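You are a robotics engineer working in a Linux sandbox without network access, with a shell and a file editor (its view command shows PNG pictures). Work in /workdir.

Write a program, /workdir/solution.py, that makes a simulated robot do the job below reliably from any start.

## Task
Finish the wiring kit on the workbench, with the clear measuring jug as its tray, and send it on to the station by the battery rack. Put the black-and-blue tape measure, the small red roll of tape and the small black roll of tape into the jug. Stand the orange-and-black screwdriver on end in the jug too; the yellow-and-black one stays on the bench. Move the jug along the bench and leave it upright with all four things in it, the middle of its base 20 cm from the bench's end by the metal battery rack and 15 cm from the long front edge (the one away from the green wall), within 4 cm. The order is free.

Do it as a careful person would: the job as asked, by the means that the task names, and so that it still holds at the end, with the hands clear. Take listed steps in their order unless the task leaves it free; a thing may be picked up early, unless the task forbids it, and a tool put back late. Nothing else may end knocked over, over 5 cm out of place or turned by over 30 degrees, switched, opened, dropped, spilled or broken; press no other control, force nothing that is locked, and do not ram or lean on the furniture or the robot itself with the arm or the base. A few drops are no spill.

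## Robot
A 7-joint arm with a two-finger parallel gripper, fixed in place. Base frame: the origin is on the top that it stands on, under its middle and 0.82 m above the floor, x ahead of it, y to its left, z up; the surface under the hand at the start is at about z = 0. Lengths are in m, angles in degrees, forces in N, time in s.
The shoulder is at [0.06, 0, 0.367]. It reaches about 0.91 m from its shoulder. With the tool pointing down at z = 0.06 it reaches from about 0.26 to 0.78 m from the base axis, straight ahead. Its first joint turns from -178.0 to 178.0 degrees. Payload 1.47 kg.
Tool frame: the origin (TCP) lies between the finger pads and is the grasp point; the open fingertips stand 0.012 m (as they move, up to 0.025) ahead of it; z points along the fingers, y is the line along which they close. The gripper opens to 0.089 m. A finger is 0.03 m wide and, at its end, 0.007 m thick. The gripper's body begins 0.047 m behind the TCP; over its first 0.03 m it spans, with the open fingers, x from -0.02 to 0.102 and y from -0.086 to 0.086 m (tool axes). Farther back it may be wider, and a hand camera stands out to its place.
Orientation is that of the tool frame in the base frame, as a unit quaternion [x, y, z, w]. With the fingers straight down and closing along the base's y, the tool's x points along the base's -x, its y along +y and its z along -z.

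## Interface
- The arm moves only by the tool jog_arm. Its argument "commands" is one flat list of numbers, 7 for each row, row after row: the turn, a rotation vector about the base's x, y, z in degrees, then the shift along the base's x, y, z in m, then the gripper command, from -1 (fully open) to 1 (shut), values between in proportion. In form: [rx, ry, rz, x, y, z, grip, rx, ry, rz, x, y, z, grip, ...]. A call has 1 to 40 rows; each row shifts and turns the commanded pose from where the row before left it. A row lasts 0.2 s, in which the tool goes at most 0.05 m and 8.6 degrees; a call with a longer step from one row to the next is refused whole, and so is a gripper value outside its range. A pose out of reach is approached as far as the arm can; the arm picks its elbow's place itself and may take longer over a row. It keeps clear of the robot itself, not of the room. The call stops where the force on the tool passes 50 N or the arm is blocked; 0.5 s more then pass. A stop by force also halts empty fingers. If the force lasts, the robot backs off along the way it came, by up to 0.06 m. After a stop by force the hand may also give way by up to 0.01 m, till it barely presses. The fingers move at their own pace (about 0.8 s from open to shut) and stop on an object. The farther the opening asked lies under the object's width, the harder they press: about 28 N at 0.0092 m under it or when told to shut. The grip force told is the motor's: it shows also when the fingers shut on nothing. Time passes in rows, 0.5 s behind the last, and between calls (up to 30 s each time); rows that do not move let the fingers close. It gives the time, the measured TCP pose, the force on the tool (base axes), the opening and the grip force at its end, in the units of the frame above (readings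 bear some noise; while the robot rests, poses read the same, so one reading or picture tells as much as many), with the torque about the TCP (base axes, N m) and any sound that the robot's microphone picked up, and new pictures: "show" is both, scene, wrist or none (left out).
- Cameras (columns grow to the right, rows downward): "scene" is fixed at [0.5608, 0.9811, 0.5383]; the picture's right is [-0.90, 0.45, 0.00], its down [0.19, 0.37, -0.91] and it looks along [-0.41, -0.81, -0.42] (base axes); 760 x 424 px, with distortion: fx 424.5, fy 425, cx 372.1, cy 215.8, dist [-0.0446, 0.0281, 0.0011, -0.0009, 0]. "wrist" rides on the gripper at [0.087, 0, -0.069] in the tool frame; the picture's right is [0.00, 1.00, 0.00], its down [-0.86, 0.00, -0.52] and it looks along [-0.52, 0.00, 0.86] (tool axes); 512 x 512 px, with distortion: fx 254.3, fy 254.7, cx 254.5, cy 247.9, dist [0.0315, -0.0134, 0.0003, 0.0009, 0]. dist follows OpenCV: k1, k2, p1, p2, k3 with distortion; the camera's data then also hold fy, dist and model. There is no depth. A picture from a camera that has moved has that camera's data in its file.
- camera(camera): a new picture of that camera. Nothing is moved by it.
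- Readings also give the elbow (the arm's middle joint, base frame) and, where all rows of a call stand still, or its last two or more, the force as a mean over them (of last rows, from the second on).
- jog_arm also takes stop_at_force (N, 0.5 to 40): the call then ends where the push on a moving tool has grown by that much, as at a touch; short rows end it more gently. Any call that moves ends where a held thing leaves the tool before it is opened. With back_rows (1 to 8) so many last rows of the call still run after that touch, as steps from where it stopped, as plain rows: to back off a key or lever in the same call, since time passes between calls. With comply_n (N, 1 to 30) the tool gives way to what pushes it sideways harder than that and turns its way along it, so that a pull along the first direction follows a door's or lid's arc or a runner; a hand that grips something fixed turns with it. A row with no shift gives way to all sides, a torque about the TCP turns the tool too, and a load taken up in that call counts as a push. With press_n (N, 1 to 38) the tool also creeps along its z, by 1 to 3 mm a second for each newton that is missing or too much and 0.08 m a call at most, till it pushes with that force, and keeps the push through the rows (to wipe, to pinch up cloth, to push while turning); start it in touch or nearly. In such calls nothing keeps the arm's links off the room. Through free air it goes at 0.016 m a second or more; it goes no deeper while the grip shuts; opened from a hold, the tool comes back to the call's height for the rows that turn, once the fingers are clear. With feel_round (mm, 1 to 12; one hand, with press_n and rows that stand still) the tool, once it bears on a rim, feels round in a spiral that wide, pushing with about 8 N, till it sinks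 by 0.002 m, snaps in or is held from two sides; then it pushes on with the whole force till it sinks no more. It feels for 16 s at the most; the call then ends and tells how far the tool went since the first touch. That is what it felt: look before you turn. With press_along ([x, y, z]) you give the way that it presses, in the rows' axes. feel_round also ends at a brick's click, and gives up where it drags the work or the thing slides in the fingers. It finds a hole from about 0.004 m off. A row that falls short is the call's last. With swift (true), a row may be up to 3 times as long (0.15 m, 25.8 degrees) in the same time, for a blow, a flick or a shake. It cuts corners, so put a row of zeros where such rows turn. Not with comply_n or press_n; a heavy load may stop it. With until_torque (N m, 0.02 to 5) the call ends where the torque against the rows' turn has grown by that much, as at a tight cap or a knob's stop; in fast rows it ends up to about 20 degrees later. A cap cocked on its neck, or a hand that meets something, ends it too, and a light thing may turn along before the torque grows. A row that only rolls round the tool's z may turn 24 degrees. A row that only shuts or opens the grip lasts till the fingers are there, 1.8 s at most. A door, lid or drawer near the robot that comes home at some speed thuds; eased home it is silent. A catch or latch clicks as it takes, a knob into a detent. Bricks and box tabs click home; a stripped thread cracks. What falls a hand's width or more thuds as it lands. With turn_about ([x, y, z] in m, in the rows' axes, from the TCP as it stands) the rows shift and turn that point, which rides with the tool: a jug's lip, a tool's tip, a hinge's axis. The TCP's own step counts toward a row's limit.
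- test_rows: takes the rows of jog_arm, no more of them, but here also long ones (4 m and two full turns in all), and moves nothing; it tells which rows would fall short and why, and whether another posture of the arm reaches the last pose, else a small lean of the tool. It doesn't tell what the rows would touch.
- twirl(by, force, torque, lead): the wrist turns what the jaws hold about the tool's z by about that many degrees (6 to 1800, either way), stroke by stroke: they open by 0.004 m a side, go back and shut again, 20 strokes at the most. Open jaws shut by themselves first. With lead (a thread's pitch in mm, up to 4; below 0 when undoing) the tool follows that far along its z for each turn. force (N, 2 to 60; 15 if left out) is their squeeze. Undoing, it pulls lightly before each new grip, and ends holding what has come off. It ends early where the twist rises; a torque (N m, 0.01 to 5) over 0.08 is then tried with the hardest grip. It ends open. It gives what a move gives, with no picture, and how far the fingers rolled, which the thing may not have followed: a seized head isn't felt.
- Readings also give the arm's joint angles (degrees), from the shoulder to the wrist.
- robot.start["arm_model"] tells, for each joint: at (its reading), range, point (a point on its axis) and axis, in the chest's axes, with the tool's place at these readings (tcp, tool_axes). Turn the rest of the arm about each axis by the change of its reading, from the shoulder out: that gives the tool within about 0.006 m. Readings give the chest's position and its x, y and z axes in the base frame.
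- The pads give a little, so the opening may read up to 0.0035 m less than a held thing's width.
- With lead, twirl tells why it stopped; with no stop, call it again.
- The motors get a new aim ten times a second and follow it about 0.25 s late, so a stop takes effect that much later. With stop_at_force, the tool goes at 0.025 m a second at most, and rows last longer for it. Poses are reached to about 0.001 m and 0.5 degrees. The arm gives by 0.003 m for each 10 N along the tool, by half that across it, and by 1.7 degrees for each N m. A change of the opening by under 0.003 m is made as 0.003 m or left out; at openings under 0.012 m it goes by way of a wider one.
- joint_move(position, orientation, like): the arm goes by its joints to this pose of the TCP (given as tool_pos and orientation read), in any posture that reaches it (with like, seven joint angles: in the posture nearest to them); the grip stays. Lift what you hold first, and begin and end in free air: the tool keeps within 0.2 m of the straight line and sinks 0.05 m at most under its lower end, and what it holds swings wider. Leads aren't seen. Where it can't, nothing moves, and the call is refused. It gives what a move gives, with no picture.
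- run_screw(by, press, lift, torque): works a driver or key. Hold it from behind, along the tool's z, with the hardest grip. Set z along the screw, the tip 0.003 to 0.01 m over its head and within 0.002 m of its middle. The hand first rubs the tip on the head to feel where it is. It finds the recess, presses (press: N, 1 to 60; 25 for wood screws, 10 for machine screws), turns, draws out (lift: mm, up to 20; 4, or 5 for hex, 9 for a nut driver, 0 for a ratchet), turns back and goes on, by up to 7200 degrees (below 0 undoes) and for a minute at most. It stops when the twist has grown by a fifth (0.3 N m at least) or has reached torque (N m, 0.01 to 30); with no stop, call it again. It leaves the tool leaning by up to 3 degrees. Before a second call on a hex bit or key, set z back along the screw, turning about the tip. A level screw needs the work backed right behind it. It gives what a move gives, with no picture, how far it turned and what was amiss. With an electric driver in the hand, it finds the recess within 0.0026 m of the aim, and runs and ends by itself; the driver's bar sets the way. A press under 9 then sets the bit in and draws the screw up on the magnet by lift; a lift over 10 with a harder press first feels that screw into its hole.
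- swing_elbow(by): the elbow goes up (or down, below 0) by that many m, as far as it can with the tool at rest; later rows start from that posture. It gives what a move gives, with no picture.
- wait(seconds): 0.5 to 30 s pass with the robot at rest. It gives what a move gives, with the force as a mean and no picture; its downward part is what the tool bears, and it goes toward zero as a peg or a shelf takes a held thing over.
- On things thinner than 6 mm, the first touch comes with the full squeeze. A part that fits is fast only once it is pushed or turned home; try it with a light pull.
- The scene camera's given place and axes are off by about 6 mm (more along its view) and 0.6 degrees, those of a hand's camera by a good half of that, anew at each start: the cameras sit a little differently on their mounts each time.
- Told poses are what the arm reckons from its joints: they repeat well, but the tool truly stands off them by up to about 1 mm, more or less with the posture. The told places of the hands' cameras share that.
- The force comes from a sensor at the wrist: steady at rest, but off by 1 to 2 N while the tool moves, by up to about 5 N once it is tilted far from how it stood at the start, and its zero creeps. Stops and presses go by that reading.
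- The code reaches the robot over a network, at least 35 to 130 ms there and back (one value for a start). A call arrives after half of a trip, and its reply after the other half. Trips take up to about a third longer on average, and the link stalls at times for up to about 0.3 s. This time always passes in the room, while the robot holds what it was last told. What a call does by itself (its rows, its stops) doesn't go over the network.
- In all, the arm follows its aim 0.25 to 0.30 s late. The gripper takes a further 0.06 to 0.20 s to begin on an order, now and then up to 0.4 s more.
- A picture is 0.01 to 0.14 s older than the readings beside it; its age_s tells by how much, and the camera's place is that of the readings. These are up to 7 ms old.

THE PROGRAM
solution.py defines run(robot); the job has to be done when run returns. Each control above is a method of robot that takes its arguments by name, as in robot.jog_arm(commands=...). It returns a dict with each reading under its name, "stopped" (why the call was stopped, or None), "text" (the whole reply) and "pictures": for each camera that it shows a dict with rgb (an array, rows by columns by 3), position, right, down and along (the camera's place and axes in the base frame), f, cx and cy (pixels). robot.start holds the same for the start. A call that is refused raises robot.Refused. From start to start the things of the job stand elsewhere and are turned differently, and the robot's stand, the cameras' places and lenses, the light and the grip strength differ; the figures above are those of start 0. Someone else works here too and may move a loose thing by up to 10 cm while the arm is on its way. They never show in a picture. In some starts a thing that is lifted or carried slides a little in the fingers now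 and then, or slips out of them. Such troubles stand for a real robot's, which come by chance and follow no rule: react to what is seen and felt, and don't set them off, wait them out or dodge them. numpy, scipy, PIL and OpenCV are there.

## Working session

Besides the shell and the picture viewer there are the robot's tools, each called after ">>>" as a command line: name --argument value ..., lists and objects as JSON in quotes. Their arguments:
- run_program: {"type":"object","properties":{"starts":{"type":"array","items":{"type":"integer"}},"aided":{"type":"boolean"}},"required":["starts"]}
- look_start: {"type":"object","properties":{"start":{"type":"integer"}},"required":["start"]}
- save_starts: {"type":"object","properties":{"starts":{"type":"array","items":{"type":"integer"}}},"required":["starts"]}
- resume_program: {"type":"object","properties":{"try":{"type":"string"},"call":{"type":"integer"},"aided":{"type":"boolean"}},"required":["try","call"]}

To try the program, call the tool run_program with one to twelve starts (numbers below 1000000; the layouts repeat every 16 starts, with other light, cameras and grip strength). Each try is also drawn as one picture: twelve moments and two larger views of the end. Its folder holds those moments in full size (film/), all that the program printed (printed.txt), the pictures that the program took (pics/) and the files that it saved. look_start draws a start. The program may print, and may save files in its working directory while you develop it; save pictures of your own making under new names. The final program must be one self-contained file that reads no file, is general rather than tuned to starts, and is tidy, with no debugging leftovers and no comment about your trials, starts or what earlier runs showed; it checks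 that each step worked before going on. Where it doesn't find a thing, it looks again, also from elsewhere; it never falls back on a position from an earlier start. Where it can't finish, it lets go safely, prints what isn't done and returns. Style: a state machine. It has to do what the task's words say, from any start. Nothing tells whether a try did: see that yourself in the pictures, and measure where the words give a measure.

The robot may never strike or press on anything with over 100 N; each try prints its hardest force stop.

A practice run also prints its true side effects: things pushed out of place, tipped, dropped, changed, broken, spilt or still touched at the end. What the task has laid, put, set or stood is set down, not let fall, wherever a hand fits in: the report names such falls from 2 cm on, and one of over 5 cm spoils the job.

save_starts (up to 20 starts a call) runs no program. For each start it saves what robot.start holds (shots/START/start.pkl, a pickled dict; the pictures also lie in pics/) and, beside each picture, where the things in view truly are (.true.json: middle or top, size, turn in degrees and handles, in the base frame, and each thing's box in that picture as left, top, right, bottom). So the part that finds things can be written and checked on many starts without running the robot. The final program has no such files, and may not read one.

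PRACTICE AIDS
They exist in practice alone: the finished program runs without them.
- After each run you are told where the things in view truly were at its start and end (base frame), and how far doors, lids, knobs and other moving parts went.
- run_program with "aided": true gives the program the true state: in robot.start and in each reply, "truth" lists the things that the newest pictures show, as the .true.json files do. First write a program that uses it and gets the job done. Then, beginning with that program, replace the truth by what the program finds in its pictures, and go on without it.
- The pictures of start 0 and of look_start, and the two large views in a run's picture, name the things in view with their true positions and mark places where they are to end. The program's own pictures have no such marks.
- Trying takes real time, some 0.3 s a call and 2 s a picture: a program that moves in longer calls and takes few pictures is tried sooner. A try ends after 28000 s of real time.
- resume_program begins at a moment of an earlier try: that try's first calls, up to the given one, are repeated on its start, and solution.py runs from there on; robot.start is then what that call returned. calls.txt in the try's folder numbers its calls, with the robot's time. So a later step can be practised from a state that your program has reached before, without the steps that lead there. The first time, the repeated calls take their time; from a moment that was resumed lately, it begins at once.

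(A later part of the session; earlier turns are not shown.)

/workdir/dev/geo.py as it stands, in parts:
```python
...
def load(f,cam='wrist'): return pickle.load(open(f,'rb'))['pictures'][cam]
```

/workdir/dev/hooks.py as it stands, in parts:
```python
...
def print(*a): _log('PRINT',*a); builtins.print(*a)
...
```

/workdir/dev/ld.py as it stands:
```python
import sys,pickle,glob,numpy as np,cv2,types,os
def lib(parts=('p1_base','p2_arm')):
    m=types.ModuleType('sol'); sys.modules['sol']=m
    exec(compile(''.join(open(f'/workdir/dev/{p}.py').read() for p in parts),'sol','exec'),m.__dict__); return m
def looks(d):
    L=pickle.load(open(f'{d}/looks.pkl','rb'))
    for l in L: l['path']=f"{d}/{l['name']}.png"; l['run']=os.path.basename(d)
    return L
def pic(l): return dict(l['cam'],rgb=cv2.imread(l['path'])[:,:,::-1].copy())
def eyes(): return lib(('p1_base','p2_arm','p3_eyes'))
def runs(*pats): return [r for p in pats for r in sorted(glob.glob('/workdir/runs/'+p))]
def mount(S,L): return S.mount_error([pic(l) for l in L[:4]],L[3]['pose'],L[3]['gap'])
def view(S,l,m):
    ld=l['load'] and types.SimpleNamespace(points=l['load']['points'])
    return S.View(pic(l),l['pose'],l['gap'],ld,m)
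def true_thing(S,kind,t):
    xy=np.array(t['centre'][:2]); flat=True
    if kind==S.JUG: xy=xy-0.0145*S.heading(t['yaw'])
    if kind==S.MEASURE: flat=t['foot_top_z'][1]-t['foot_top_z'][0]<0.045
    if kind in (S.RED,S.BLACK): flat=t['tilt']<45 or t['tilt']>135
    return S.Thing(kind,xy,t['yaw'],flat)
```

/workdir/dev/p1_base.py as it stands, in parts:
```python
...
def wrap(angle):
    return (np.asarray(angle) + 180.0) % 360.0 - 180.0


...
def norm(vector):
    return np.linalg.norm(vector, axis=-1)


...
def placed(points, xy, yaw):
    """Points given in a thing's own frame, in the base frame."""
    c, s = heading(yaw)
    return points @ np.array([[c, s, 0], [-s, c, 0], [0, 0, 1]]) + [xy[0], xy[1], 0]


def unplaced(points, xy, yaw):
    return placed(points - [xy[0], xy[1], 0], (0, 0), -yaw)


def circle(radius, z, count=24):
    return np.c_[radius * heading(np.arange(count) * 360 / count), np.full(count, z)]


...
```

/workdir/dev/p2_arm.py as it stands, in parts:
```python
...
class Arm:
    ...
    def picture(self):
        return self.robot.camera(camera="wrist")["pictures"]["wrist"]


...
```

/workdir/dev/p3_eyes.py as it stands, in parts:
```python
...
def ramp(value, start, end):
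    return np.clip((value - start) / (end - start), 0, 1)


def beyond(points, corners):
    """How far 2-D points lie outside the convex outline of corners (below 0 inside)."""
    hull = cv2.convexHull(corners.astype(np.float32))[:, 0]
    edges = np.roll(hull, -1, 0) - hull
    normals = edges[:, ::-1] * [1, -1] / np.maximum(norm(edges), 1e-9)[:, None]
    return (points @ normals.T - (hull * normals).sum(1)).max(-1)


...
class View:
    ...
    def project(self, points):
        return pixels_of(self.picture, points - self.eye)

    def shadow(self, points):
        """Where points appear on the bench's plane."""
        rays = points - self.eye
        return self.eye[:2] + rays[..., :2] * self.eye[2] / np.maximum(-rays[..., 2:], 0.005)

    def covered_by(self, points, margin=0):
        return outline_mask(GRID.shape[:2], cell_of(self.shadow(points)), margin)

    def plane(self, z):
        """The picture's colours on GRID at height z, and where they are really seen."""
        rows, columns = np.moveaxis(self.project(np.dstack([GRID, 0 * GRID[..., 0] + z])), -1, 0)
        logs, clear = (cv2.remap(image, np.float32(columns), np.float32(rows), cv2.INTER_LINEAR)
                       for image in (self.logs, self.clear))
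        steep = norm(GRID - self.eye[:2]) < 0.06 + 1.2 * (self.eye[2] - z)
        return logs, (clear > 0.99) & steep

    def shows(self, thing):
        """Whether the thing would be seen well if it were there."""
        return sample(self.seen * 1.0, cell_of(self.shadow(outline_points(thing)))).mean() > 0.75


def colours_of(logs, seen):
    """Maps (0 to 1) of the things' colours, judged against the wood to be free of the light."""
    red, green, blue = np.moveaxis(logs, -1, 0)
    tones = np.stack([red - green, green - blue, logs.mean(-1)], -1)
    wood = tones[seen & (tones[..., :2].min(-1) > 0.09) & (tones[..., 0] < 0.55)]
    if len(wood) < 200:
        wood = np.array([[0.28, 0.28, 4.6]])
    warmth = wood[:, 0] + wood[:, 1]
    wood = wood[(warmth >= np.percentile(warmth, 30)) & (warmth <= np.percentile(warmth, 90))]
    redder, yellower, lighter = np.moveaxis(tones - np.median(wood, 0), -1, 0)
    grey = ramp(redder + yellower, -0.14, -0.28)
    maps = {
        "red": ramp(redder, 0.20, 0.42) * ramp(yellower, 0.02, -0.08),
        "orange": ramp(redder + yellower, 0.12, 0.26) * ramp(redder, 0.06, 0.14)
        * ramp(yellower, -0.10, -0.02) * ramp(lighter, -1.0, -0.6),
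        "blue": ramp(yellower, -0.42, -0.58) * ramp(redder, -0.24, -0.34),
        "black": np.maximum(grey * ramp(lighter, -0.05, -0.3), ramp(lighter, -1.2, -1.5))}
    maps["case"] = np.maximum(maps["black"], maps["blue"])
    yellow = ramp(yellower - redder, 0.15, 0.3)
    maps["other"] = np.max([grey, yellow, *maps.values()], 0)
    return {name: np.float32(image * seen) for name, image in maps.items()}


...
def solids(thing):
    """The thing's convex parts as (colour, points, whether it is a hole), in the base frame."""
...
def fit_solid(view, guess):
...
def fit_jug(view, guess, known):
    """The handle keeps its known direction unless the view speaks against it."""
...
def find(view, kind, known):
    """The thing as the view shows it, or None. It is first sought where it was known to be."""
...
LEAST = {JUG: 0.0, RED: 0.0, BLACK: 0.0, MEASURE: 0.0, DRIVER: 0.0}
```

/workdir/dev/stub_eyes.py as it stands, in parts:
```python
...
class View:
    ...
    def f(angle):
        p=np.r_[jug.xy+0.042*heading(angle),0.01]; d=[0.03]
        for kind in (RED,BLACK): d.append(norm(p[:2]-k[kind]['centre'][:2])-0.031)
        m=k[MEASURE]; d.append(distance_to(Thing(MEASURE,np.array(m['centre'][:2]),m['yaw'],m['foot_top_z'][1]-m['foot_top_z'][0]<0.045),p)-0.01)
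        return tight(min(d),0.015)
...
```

View /workdir/v/a.png

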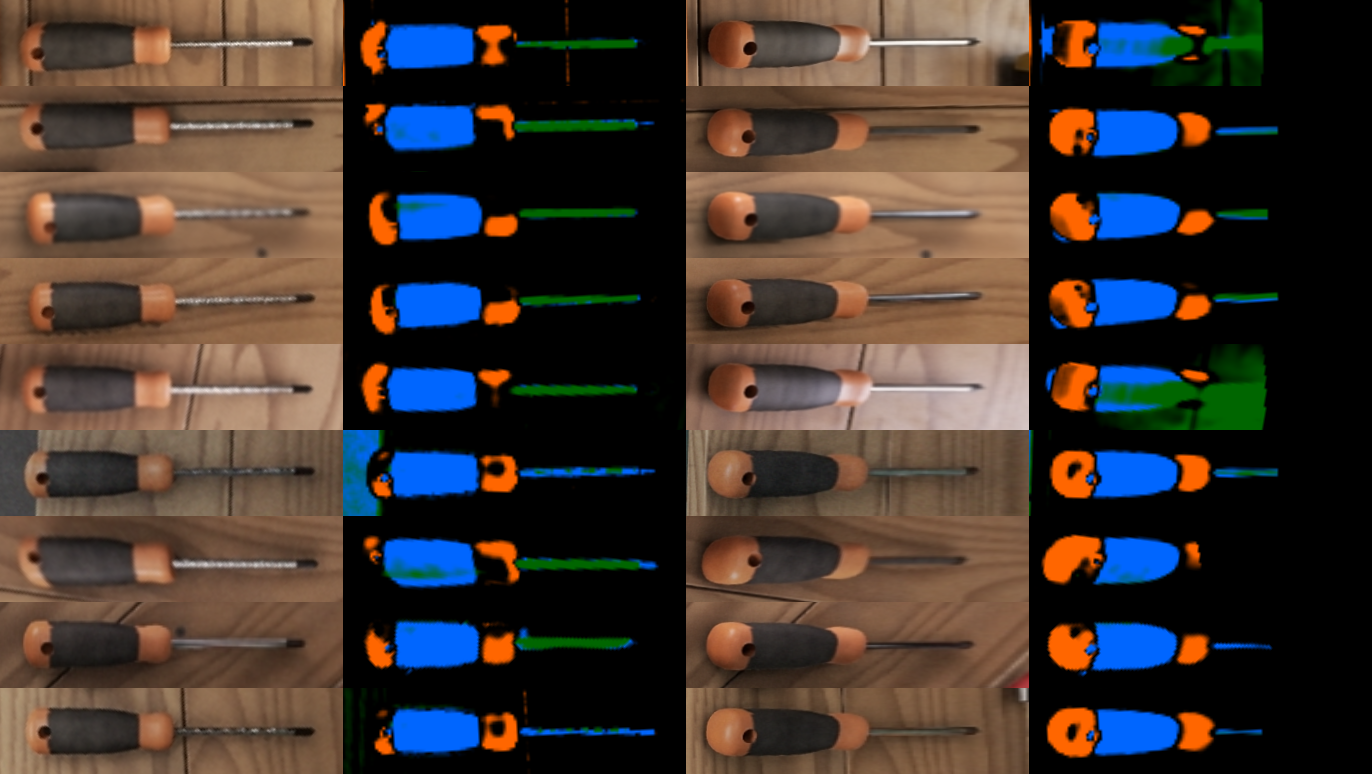

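```bash
cd /workdir; cat > /tmp/t.py <<'EOF'
import sys; sys.path.insert(0,'/workdir/dev')
from ld import *
S=eyes(); O=[];W=[];B=[]
for d in runs('007_start1','008_start*'):
    L=looks(d); m=mount(S,L)
    ls=L[2:4]+[l for l in L if 'reach_screw' in l['name']][:2]
    for l in ls:
        if S.DRIVER not in l['known']: continue
        v=view(S,l,m); t=true_thing(S,S.DRIVER,l['known'][S.DRIVER])
        if not v.shows(t): continue
        t=S.fit_solid(v,t)
        logs,seen=v.plane(0.); r,g,b=np.moveaxis(logs,-1,0); tones=np.stack([r-g,g-b,logs.mean(-1)],-1)
        wood = tones[seen & (tones[..., :2].min(-1) > 0.09) & (tones[..., 0] < 0.55)]
        warmth = wood[:, 0] + wood[:, 1]
        wood = wood[(warmth >= np.percentile(warmth, 30)) & (warmth <= np.percentile(warmth, 90))]
        w=np.median(wood,0); T=np.dstack([tones-w,0*r+w[0]])
        parts=S.solids(t); ds=[S.beyond(S.GRID,v.shadow(p)) for _,p,_ in parts]
        o=((ds[0]<-0.003)|(ds[2]<-0.003))&(ds[1]>0.002)&seen; ww=(np.min(ds,0)>0.004)&(np.min(ds,0)<0.03)&seen
        O.append(T[o]);W.append(T[ww][::5]);B.append(T[(ds[1]<-0.003)&seen&(ds[0]>0.004)])
O,W,B=map(np.vstack,(O,W,B))
def sc(i,j,xr,yr):
    im=np.zeros((400,400,3))
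    for k,D in enumerate((B,W,O)):
        h=np.histogram2d(D[:,j],D[:,i],400//4,[yr,xr])[0]; h=np.sqrt(h/h.max()); im[...,k]=np.kron(h,np.ones((4,4)))
    im=np.uint8(255*im[::-1]).copy()
    for x in np.arange(-2,2,0.2):
        u=int((x-xr[0])/(xr[1]-xr[0])*400); cv2.line(im,(u,0),(u,400),(90,)*3 if abs(x)>1e-6 else (200,)*3)
        u=int(400-(x-yr[0])/(yr[1]-yr[0])*400); cv2.line(im,(0,u),(400,u),(90,)*3 if abs(x)>1e-6 else (200,)*3)
    return im
cv2.imwrite('/workdir/v/a.png',np.hstack([sc(0,1,(-.4,.4),(-.4,.4)),sc(0,2,(-.4,.4),(-1.2,.8)),sc(1,2,(-.4,.4),(-1.2,.8))]))
EOF
python /tmp/t.py
```

```text
(no output)
```

View /workdir/v/a.png

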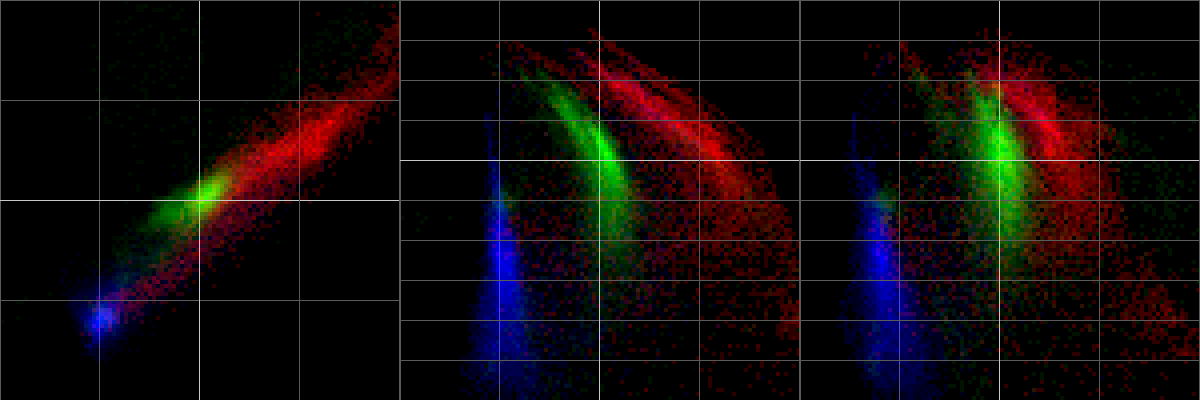

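>>> save_starts --starts '[100,101,102,103,104,105,106,107,108,109,110,111,112,113,114,115,116,117,118,119]'

```text
shots/100: start.pkl, pics/000_scene.true.json, pics/000_wrist.true.json
shots/101: start.pkl, pics/000_scene.true.json, pics/000_wrist.true.json
shots/102: start.pkl, pics/000_scene.true.json, pics/000_wrist.true.json
shots/103: start.pkl, pics/000_scene.true.json, pics/000_wrist.true.json
shots/104: start.pkl, pics/000_scene.true.json, pics/000_wrist.true.json
shots/105: start.pkl, pics/000_scene.true.json, pics/000_wrist.true.json
shots/106: start.pkl, pics/000_scene.true.json, pics/000_wrist.true.json
shots/107: start.pkl, pics/000_scene.true.json, pics/000_wrist.true.json
shots/108: start.pkl, pics/000_scene.true.json, pics/000_wrist.true.json
shots/109: start.pkl, pics/000_scene.true.json, pics/000_wrist.true.json
shots/110: start.pkl, pics/000_scene.true.json, pics/000_wrist.true.json
shots/111: start.pkl, pics/000_scene.true.json, pics/000_wrist.true.json
shots/112: start.pkl, pics/000_scene.true.json, pics/000_wrist.true.json
shots/113: start.pkl, pics/000_scene.true.json, pics/000_wrist.true.json
shots/114: start.pkl, pics/000_scene.true.json, pics/000_wrist.true.json
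shots/115: start.pkl, pics/000_scene.true.json, pics/000_wrist.true.json
shots/116: start.pkl, pics/000_scene.true.json, pics/000_wrist.true.json
shots/117: start.pkl, pics/000_scene.true.json, pics/000_wrist.true.json
shots/118: start.pkl, pics/000_scene.true.json, pics/000_wrist.true.json
shots/119: start.pkl, pics/000_scene.true.json, pics/000_wrist.true.json
```

>>> save_starts --starts '[120,121,122,123,124,125,126,127,128,129,130,131,132,133,134,135,136,137,138,139]'

```text
shots/120: start.pkl, pics/000_scene.true.json, pics/000_wrist.true.json
shots/121: start.pkl, pics/000_scene.true.json, pics/000_wrist.true.json
shots/122: start.pkl, pics/000_scene.true.json, pics/000_wrist.true.json
shots/123: start.pkl, pics/000_scene.true.json, pics/000_wrist.true.json
shots/124: start.pkl, pics/000_scene.true.json, pics/000_wrist.true.json
shots/125: start.pkl, pics/000_scene.true.json, pics/000_wrist.true.json
shots/126: start.pkl, pics/000_scene.true.json, pics/000_wrist.true.json
shots/127: start.pkl, pics/000_scene.true.json, pics/000_wrist.true.json
shots/128: start.pkl, pics/000_scene.true.json, pics/000_wrist.true.json
shots/129: start.pkl, pics/000_scene.true.json, pics/000_wrist.true.json
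shots/130: start.pkl, pics/000_scene.true.json, pics/000_wrist.true.json
shots/131: start.pkl, pics/000_scene.true.json, pics/000_wrist.true.json
shots/132: start.pkl, pics/000_scene.true.json, pics/000_wrist.true.json
shots/133: start.pkl, pics/000_scene.true.json, pics/000_wrist.true.json
shots/134: start.pkl, pics/000_scene.true.json, pics/000_wrist.true.json
shots/135: start.pkl, pics/000_scene.true.json, pics/000_wrist.true.json
shots/136: start.pkl, pics/000_scene.true.json, pics/000_wrist.true.json
shots/137: start.pkl, pics/000_scene.true.json, pics/000_wrist.true.json
shots/138: start.pkl, pics/000_scene.true.json, pics/000_wrist.true.json
shots/139: start.pkl, pics/000_scene.true.json, pics/000_wrist.true.json
```

```bash
cd /workdir; cat > /tmp/t.py <<'EOF'
import cv2,numpy as np
ims=[]
for s in range(100,140):
    im=cv2.imread(f'/workdir/shots/{s}/pics/000_wrist.png')[:380]; im=cv2.resize(im,(200,148),interpolation=cv2.INTER_AREA)
    cv2.putText(im,str(s),(3,14),0,0.5,(255,255,255)); ims.append(im)
cv2.imwrite('/workdir/v/a.png',np.vstack([np.hstack(ims[i:i+8]) for i in range(0,40,8)]))
EOF
python /tmp/t.py
```

```text
(no output)
```

View /workdir/v/a.png

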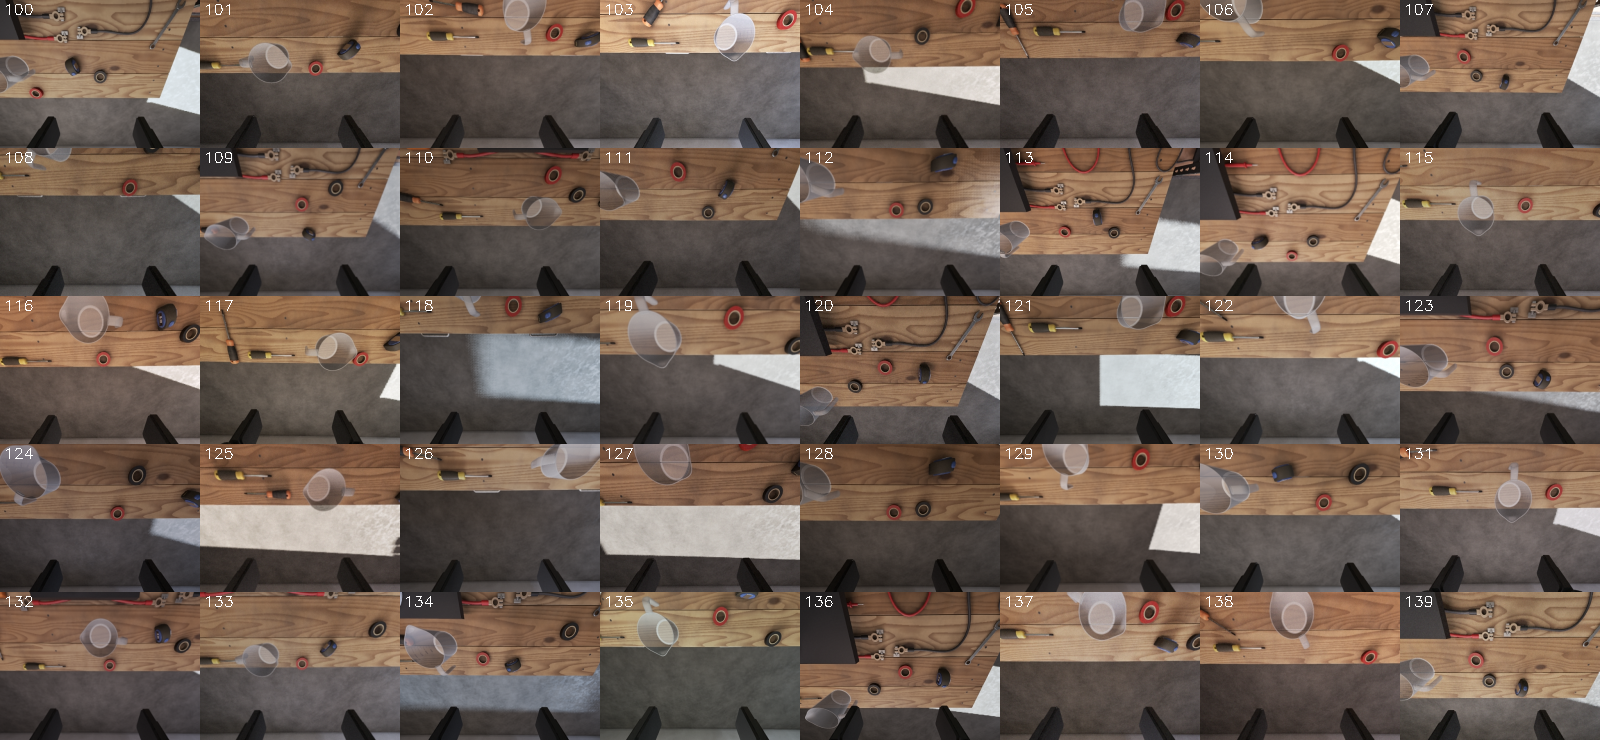

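```bash
cd /workdir; python - <<'EOF'
p='dev/p3_eyes.py'; s=open(p).read()
old=s[s.index("    grey = ramp(redder + yellower"):s.index("    return {name: np.float32(image * seen)")]
new='''    glare = np.clip(lighter, -0.1, 0.6)
    glow = redder + 0.25 * glare
    grey = ramp(glow + yellower + 0.15 * glare, -0.14, -0.26)
    maps = {
        "red": ramp(glow, 0.20, 0.42) * ramp(yellower, 0.02, -0.08),
        "orange": ramp(glow, 0.05, 0.11) * ramp(yellower + 0.15 * glare, -0.06, 0.0)
        * ramp(lighter, -1.0, -0.6),
        "blue": ramp(yellower, -0.42, -0.58) * ramp(redder, -0.24, -0.34),
        "black": np.maximum(grey * ramp(lighter, 0.1, -0.2), ramp(lighter, -1.2, -1.5))}
    maps["case"] = np.maximum(maps["black"], maps["blue"])
    yellow = ramp(yellower - redder, 0.15, 0.3)
    maps["other"] = np.max([grey, yellow, *maps.values()], 0)
'''
s=s.replace(old,new); open(p,'w').write(s)
EOF
cat > dev/t_all.py <<'EOF'
import sys,time,re; sys.path.insert(0,'/workdir/dev')
from ld import *
S=eyes()
for k in S.LEAST: S.LEAST[k]=0
R=[]
for d in runs(*sys.argv[2:]):
    L=looks(d); m=mount(S,L)
    for i,l in enumerate(L):
        v=view(S,l,m); held=l['load'] and l['load']['thing']['kind']
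        for kind in (S.JUG,S.BLACK,S.RED,S.MEASURE,S.DRIVER):
            if kind==held or kind in l['inside']: continue
            if held and kind!=S.JUG: continue
            t=l['known'].get(kind) or next((x['known'][kind] for x in L if kind in x['known']),None)
            tt=true_thing(S,kind,t); f=S.find(v,kind,None)
            g=S.fit_jug(v,tt,tt) if kind==S.JUG else S.fit_solid(v,tt)
            R.append(dict(run=l['run'],name=l['name'],kind=kind,held=held,z=l['pose'][2],shows=v.shows(tt),score=f.score if f else 0,err=S.norm(f.xy-tt.xy) if f else 9,
               dyaw=float(S.wrap(f.yaw-tt.yaw)) if f else 0,flat=(f.flat==tt.flat) if f else True,xy=f.xy if f else None,gs=g.score,gerr=S.norm(g.xy-tt.xy),gyaw=float(S.wrap(g.yaw-tt.yaw)),fresh=kind in l['seen']))
pickle.dump(R,open(f'/tmp/all{sys.argv[1]}.pkl','wb'))
EOF
cat > dev/t_rep.py <<'EOF'
import pickle,numpy as np
R=pickle.load(open('/tmp/allA.pkl','rb'))+pickle.load(open('/tmp/allB.pkl','rb'))
P=lambda a,q=(0,2,10,50):np.round(np.percentile(a,q),3).tolist() if len(a) else []
tag=lambda r:f"{r['run'][-7:]}/{r['name'][:16]}"
for k in ('jug','black roll','red roll','tape measure','screwdriver'):
    A=[r for r in R if r['kind']==k]; sh=[r for r in A if r['shows']]; ok=[r for r in sh if r['err']<0.015]
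    print('==',k,len(A),'shown',len(sh),'ok',len(ok),'score',P([r['score'] for r in ok]),'err',P([r['err']*1000 for r in ok],(50,90,99,100)),'flatwrong',sum(not r['flat'] for r in ok))
    y=[abs(r['dyaw']) if k!='tape measure' else abs((r['dyaw']+90)%180-90) for r in ok]
    if 'roll' not in k: print('   yaw',P(y,(50,90,97,100)))
    print('   missed',[(tag(r),round(r['score'],2),round(r['gs'],2)) for r in sh if r['err']>=0.015][:10])
    print('   low',[(tag(r),round(r['score'],2)) for r in sorted(ok,key=lambda r:r['score'])[:5]])
    print('   false',[(tag(r),round(r['score'],2),np.round(r['xy'],2).tolist(),round(r['err'],3)) for r in sorted([r for r in A if 0.015<r['err']<9],key=lambda r:-r['score'])[:7]])
EOF
time (OMP_NUM_THREADS=1 python dev/t_all.py A 007_start1 '008_start1*' 008_start20 & OMP_NUM_THREADS=1 python dev/t_all.py B '008_start2[1-4]'; wait); python dev/t_rep.py | sed 's/np.float64//g'
```

```text
== jug 338 shown 122 ok 122 score [0.317, 0.391, 0.545, 0.674] err [1.696, 2.507, 4.041, 4.382] flatwrong 0
   yaw [1.156, 89.274, 169.156, 179.339]
   missed []
   low [('start20/L10_reach_red', (0.32)), ('start23/L34_reach_jug', (0.36)), ('start23/L23_reach_jug', (0.38)), ('start22/L26_reach_jug', (0.41)), ('start20/L26_reach_jug', (0.45))]
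   false [('start16/L43_reach_screwd', (0.49), [0.3, -0.25], (0.872)), ('start16/L37_reach_screwd', (0.46), [0.3, -0.25], (0.868)), ('start22/L05_reach_black', (0.46), [0.09, 0.68], (0.601)), ('start23/L24_reach_jug', (0.45), [0.44, 0.15], (0.115)), ('_start1/L17_reach_tape', (0.45), [0.28, 0.55], (0.479)), ('start20/L05_reach_black', (0.45), [0.29, 0.47], (0.384)), ('start23/L11_reach_red', (0.45), [0.31, 0.29], (0.236))]
== black roll 63 shown 45 ok 34 score [0.533, 0.564, 0.65, 0.714] err [2.066, 3.959, 5.086, 5.357] flatwrong 0
   missed [('_start1/L05_reach_black', 0, (0.72)), ('_start1/L06_reach_black', 0, (0.69)), ('start18/L05_reach_black', 0, (0.69)), ('start18/L06_reach_black', 0, (0.68)), ('start19/L06_reach_black', 0, (0.62)), ('start20/L06_reach_black', 0, (0.61)), ('start21/L05_reach_black', 0, (0.64)), ('start21/L06_reach_black', 0, (0.62)), ('start22/L06_reach_black', 0, (0.6)), ('start23/L06_reach_black', 0, (0.71))]
   low [('start21/L04_reach_black', (0.53)), ('start21/L00_survey_None', (0.58)), ('start21/L01_survey_None', (0.63)), ('start16/L00_survey_None', (0.65)), ('start16/L06_reach_black', (0.66))]
   false []
== red roll 99 shown 56 ok 46 score [0.617, 0.632, 0.659, 0.757] err [2.012, 3.901, 6.601, 7.127] flatwrong 0
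   missed [('_start1/L12_reach_red', 0, (0.78)), ('start16/L12_reach_red', 0, (0.82)), ('start18/L12_reach_red', 0, (0.79)), ('start19/L12_reach_red', 0, (0.79)), ('start20/L11_reach_red', 0, (0.8)), ('start20/L12_reach_red', 0, (0.81)), ('start21/L12_reach_red', 0, (0.79)), ('start22/L12_reach_red', 0, (0.81)), ('start23/L12_reach_red', 0, (0.73)), ('start24/L12_reach_red', 0, (0.72))]
   low [('start19/L01_survey_None', (0.62)), ('start22/L00_survey_None', (0.63)), ('start19/L04_reach_black', (0.64)), ('_start1/L00_survey_None', (0.64)), ('start21/L01_survey_None', (0.66))]
   false []
== tape measure 143 shown 74 ok 71 score [0.711, 0.717, 0.735, 0.804] err [4.406, 9.444, 12.636, 13.606] flatwrong 3
   yaw [3.15, 19.335, 40.046, 84.054]
   missed [('start20/L19_recover_tape', (0.74), (0.75)), ('start20/L20_reach_tape', (0.72), (0.73)), ('start20/L22_reach_tape', (0.87), (0.75))]
   low [('start20/L00_survey_None', (0.71)), ('_start1/L17_reach_tape', (0.72)), ('start20/L16_reach_tape', (0.72)), ('start20/L01_survey_None', (0.72)), ('start18/L10_reach_red', (0.72))]
   false [('start20/L22_reach_tape', (0.87), [0.26, 0.4], (0.026)), ('start16/L05_reach_black', (0.77), [0.24, 0.54], (0.015)), ('start22/L11_reach_red', (0.75), [0.31, 0.38], (0.017)), ('start20/L19_recover_tape', (0.74), [0.24, 0.38], (0.018)), ('start19/L05_reach_black', (0.72), [0.34, 0.73], (0.023)), ('start20/L20_reach_tape', (0.72), [0.24, 0.38], (0.015)), ('start24/L04_reach_black', (0.57), [0.23, 0.53], (0.018))]
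== screwdriver 238 shown 61 ok 60 score [0.421, 0.443, 0.549, 0.698] err [4.021, 6.619, 8.405, 8.679] flatwrong 0
   yaw [0.514, 2.67, 2.942, 3.882]
   missed [('start22/L01_survey_None', (0.29), (0.25))]
   low [('start22/L09_check_stowed', (0.42)), ('start20/L31_reach_screwd', (0.44)), ('_start1/L27_reach_screwd', (0.45)), ('start18/L09_check_stowed', (0.5)), ('start18/L15_check_stowed', (0.52))]
   false [('start22/L15_check_stowed', (0.55), [0.22, -0.04], (0.099)), ('start23/L21_check_stowed', (0.49), [0.32, -0.27], (0.102)), ('start16/L41_reach_screwd', (0.45), [0.39, -0.19], (0.134)), ('start22/L27_reach_jug', (0.44), [0.21, -0.04], (0.099)), ('start24/L00_survey_None', (0.43), [-0.06, 0.86], (1.216)), ('start19/L28_reach_screwd', (0.43), [0.23, -0.39], (0.086)), ('start20/L32_reach_screwd', (0.42), [0.19, -0.39], (0.078))]sol:588: RuntimeWarning: Mean of empty slice.
numpy/_core/_methods.py:144: RuntimeWarning: invalid value encountered in divide
  ret = ret.dtype.type(ret / rcount)

real	2m29.588s
user	4m20.846s
sys	0m1.942s
```

```bash
cd /workdir; cat > /tmp/t.py <<'EOF'
import sys; sys.path.insert(0,'/workdir/dev')
from ld import *
S=eyes(); ims=[]
for d in runs('007_start1','008_start*'):
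    L=looks(d); m=mount(S,L)
    ls=[L[1]]+[l for l in L if 'reach_tape' in l['name']][:3]
    if d.endswith('20'): ls=[l for l in L if 'reach_tape' in l['name']][2:6]
    for l in ls:
        v=view(S,l,m); tr=l['known'][S.MEASURE]; t=true_thing(S,S.MEASURE,tr); f=S.fit_solid(v,t)
        c=v.project(np.r_[t.xy,0.03]); w=0.065*254/S.norm(np.r_[t.xy,0.03]-v.eye); k=95/w
        M=np.array([[k,0,95-k*c[1]],[0,k,95-k*c[0]]]); im=cv2.warpAffine(np.uint8(255*(v.picture['rgb'][:,:,::-1]/255)**0.7),M,(190,190),flags=cv2.INTER_CUBIC)
        for th,col in ((t,(0,255,0)),(f,(0,0,255))):
            p=v.project(S.solids(th)[0][1])[:,::-1]@M[:,:2].T+M[:,2]; cv2.polylines(im,[cv2.convexHull(np.int32(p))],True,col,1)
        e=S.unplaced(np.r_[f.xy,0],t.xy,t.yaw)*1000
        cv2.putText(im,'%.0f %.0f y%.0f'%(e[0],e[1],S.wrap(f.yaw-t.yaw)),(2,12),0,0.45,(255,255,255)); ims.append(im)
    print(d[-8:],tr)
ims+= [0*ims[0]]*(-len(ims)%8)
cv2.imwrite('/workdir/v/a.png',np.vstack([np.hstack(ims[i:i+8]) for i in range(0,len(ims),8)]))
EOF
python /tmp/t.py | cut -c1-330 | sed -n '1,5p'
```

```text
7_start1 {'name': 'tape measure', 'centre': [0.183, 0.501, 0.033], 'size': [0.072, 0.032, 0.067], 'yaw': -169.0, 'tilt': 1, 'foot_top_z': [0.0, 0.067]}
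_start16 {'name': 'tape measure', 'centre': [0.232, 0.523, 0.033], 'size': [0.072, 0.032, 0.067], 'yaw': 99.0, 'tilt': 1, 'foot_top_z': [0.0, 0.067]}
_start18 {'name': 'tape measure', 'centre': [0.275, 0.245, 0.033], 'size': [0.072, 0.032, 0.067], 'yaw': -76.0, 'tilt': 1, 'foot_top_z': [0.0, 0.067]}
_start19 {'name': 'tape measure', 'centre': [0.337, 0.754, 0.033], 'size': [0.072, 0.032, 0.067], 'yaw': -84.0, 'tilt': 1, 'foot_top_z': [0.0, 0.067]}
_start20 {'name': 'tape measure', 'centre': [0.231, 0.394, 0.016], 'size': [0.072, 0.032, 0.067], 'yaw': 45.0, 'tilt': 90, 'foot_top_z': [0.0, 0.032]}
```

View /workdir/v/a.png

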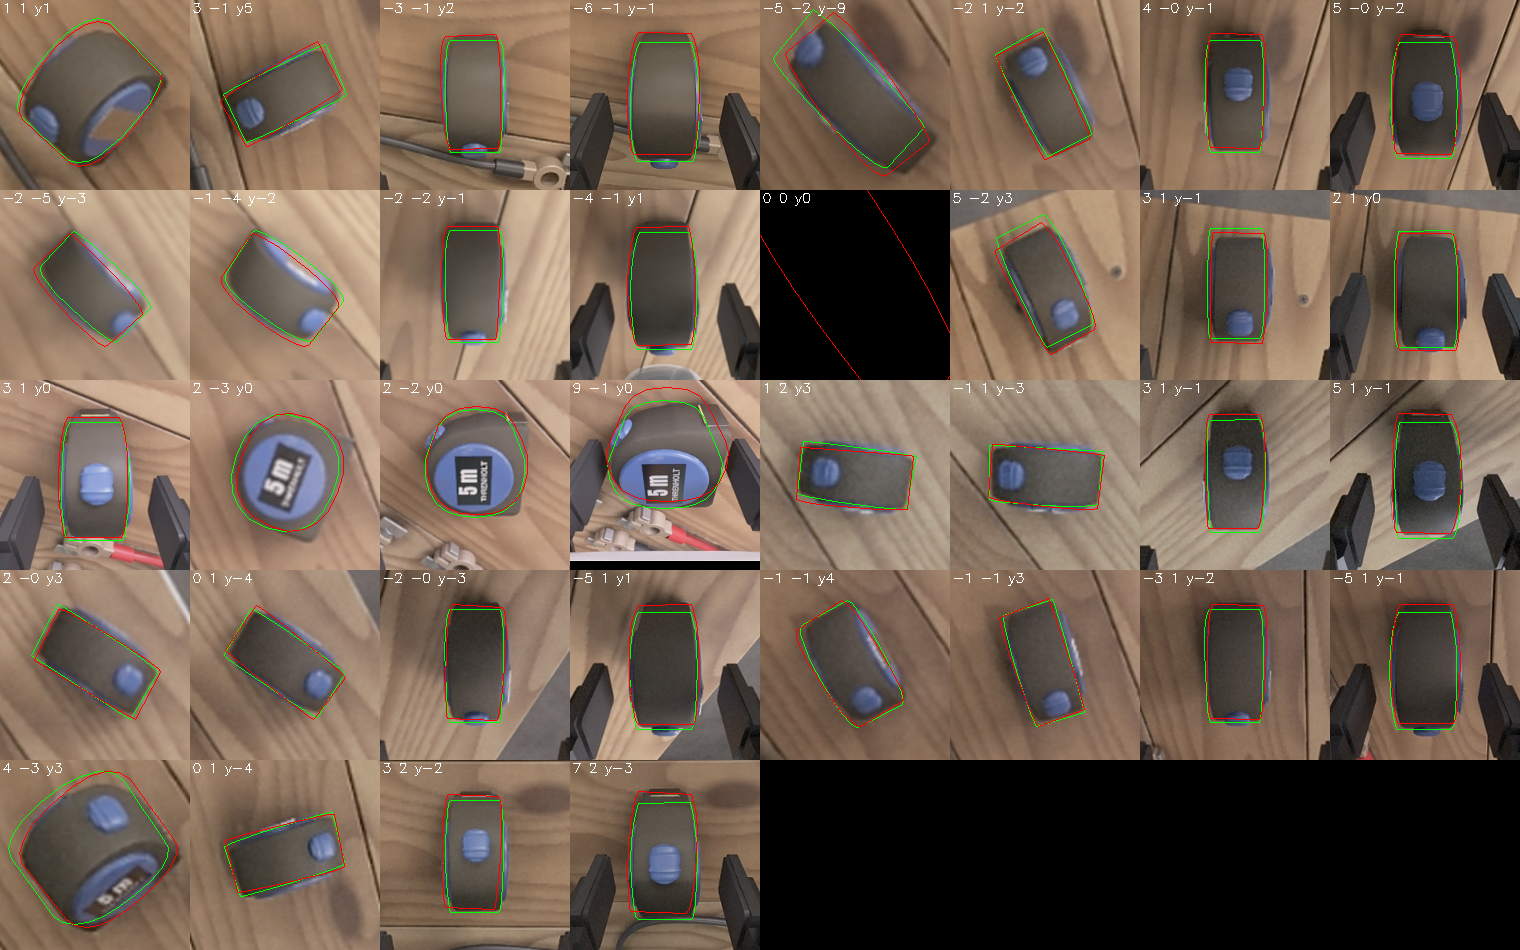

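```bash
cd /workdir; cat > /tmp/t.py <<'EOF'
import sys; sys.path.insert(0,'/workdir/dev')
from ld import *
from scipy import optimize
from dataclasses import replace
S=eyes(); data=[]; drv=[]
for d in runs('007_start1','008_start*'):
    L=looks(d); m=mount(S,L)
    for l in [l for l in L if 'reach_tape' in l['name']][:3]:
        v=view(S,l,m); t=true_thing(S,S.MEASURE,l['known'][S.MEASURE])
        if not t.flat and v.shows(t):
            near=v.covered_by(S.solids(t)[0][1],14)&v.seen; data.append((v,t,S.GRID[near],v.colours['case'][near]))
    for l in [l for l in L if 'reach_screw' in l['name']][:3]:
        v=view(S,l,m); t=true_thing(S,S.DRIVER,l['known'][S.DRIVER]); f=S.fit_solid(v,t)
        drv.append((l['name'][:3],*np.round(S.unplaced(np.r_[f.xy,0],t.xy,t.yaw)[:2]*1000,1),round(float(S.wrap(f.yaw-t.yaw)),1),round(f.score,2)))
print([tuple(map(lambda x:x if isinstance(x,str) else float(x),r)) for r in drv])
def cost(p):
    a,b,Lx,W,H=p; disc=S.circle(1.0,0,24); disc=np.sign(disc)*np.abs(disc)**np.where(disc[:,1:2]>0,a,b)
    pts=np.vstack([disc[:,[0,2,1]]*[Lx/2,0,H/2]+[0,y,H/2] for y in (-W/2,W/2)]); c=0
    for v,t,cells,col in data:
        mask=S.ramp(S.beyond(cells,v.shadow(S.placed(pts,t.xy,t.yaw))),0.002,-0.002); c+=np.abs(mask-col).sum()/col.sum()
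    return c/len(data)
print(cost([.85,.85,.072,.032,.067]))
f=optimize.minimize(cost,[.9,.5,.072,.032,.067],method='Nelder-Mead',options=dict(maxfev=300)); print(f.x,f.fun)
print(cost([1,.45,.072,.032,.067]),cost([.9,.45,.072,.032,.067]))
EOF
python /tmp/t.py
```

```text
[('L26', -5.4, 1.6, -0.9, 0.72), ('L27', -0.2, 0.1, -0.3, 0.45), ('L28', 1.6, -2.7, -2.6, 0.12), ('L26', -4.9, -2.6, -0.9, 0.73), ('L27', -2.6, 1.5, -0.6, 0.72), ('L28', -2.8, 2.4, 0.6, 0.33), ('L26', -2.1, -0.2, -1.3, 0.77), ('L27', -2.9, -0.0, -0.1, 0.68), ('L28', -1.8, 1.6, 1.8, 0.29), ('L26', -1.9, 0.8, -1.9, 0.75), ('L27', -2.7, -1.5, -1.6, 0.68), ('L28', -4.2, -0.0, -0.9, 0.3), ('L30', -5.8, 1.2, -0.1, 0.72), ('L31', -0.9, -0.5, -0.5, 0.44), ('L32', -1.2, -4.8, -3.0, 0.2), ('L26', -5.3, -0.2, -0.8, 0.72), ('L27', -2.6, -0.3, -0.6, 0.71), ('L28', -2.1, -1.3, -1.1, 0.33), ('L30', -2.9, 2.8, 0.6, 0.69), ('L31', -5.6, 2.2, 0.7, 0.48), ('L32', -3.6, 10.2, 5.9, 0.23), ('L26', -3.7, -1.1, -0.2, 0.79), ('L27', -4.0, 0.3, -0.0, 0.65), ('L28', -1.7, 3.4, 2.4, 0.31), ('L26', -4.5, 0.1, 0.2, 0.72), ('L27', -3.7, 0.4, -0.1, 0.64), ('L28', -2.8, 1.8, 1.0, 0.33)]
0.24086225793137347
[0.90922147 0.06317964 0.06524294 0.03540536 0.06737563] 0.19590442570688119
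0.23083801366729695 0.23198708228453602
```

```bash
cd /workdir; cat > /tmp/t.py <<'EOF'
import sys; sys.path.insert(0,'/workdir/dev')
from ld import *
S=eyes(); ims=[]
for d in runs('007_start1','008_start18','008_start20','008_start22','008_start23'):
    L=looks(d); m=mount(S,L)
    i=[k for k,l in enumerate(L) if 'stand' in l['name']]
    ls=[L[i[0]-1]]+[L[k] for k in i][:2]
    ls+=[ls[-1]]*(3-len(ls))
    for l in ls:
        im=np.uint8(255*(pic(l)['rgb'][60:,156:356,::-1]/255)**0.7).copy(); cv2.putText(im,d[-2:]+l['name'][:9],(2,12),0,0.45,(255,255,255)); ims.append(im)
ims+= [0*ims[0]]*(-len(ims)%8)
cv2.imwrite('/workdir/v/a.png',np.vstack([np.hstack(ims[i:i+8]) for i in range(0,len(ims),8)]))
EOF
python /tmp/t.py
```

```text
(no output)
```

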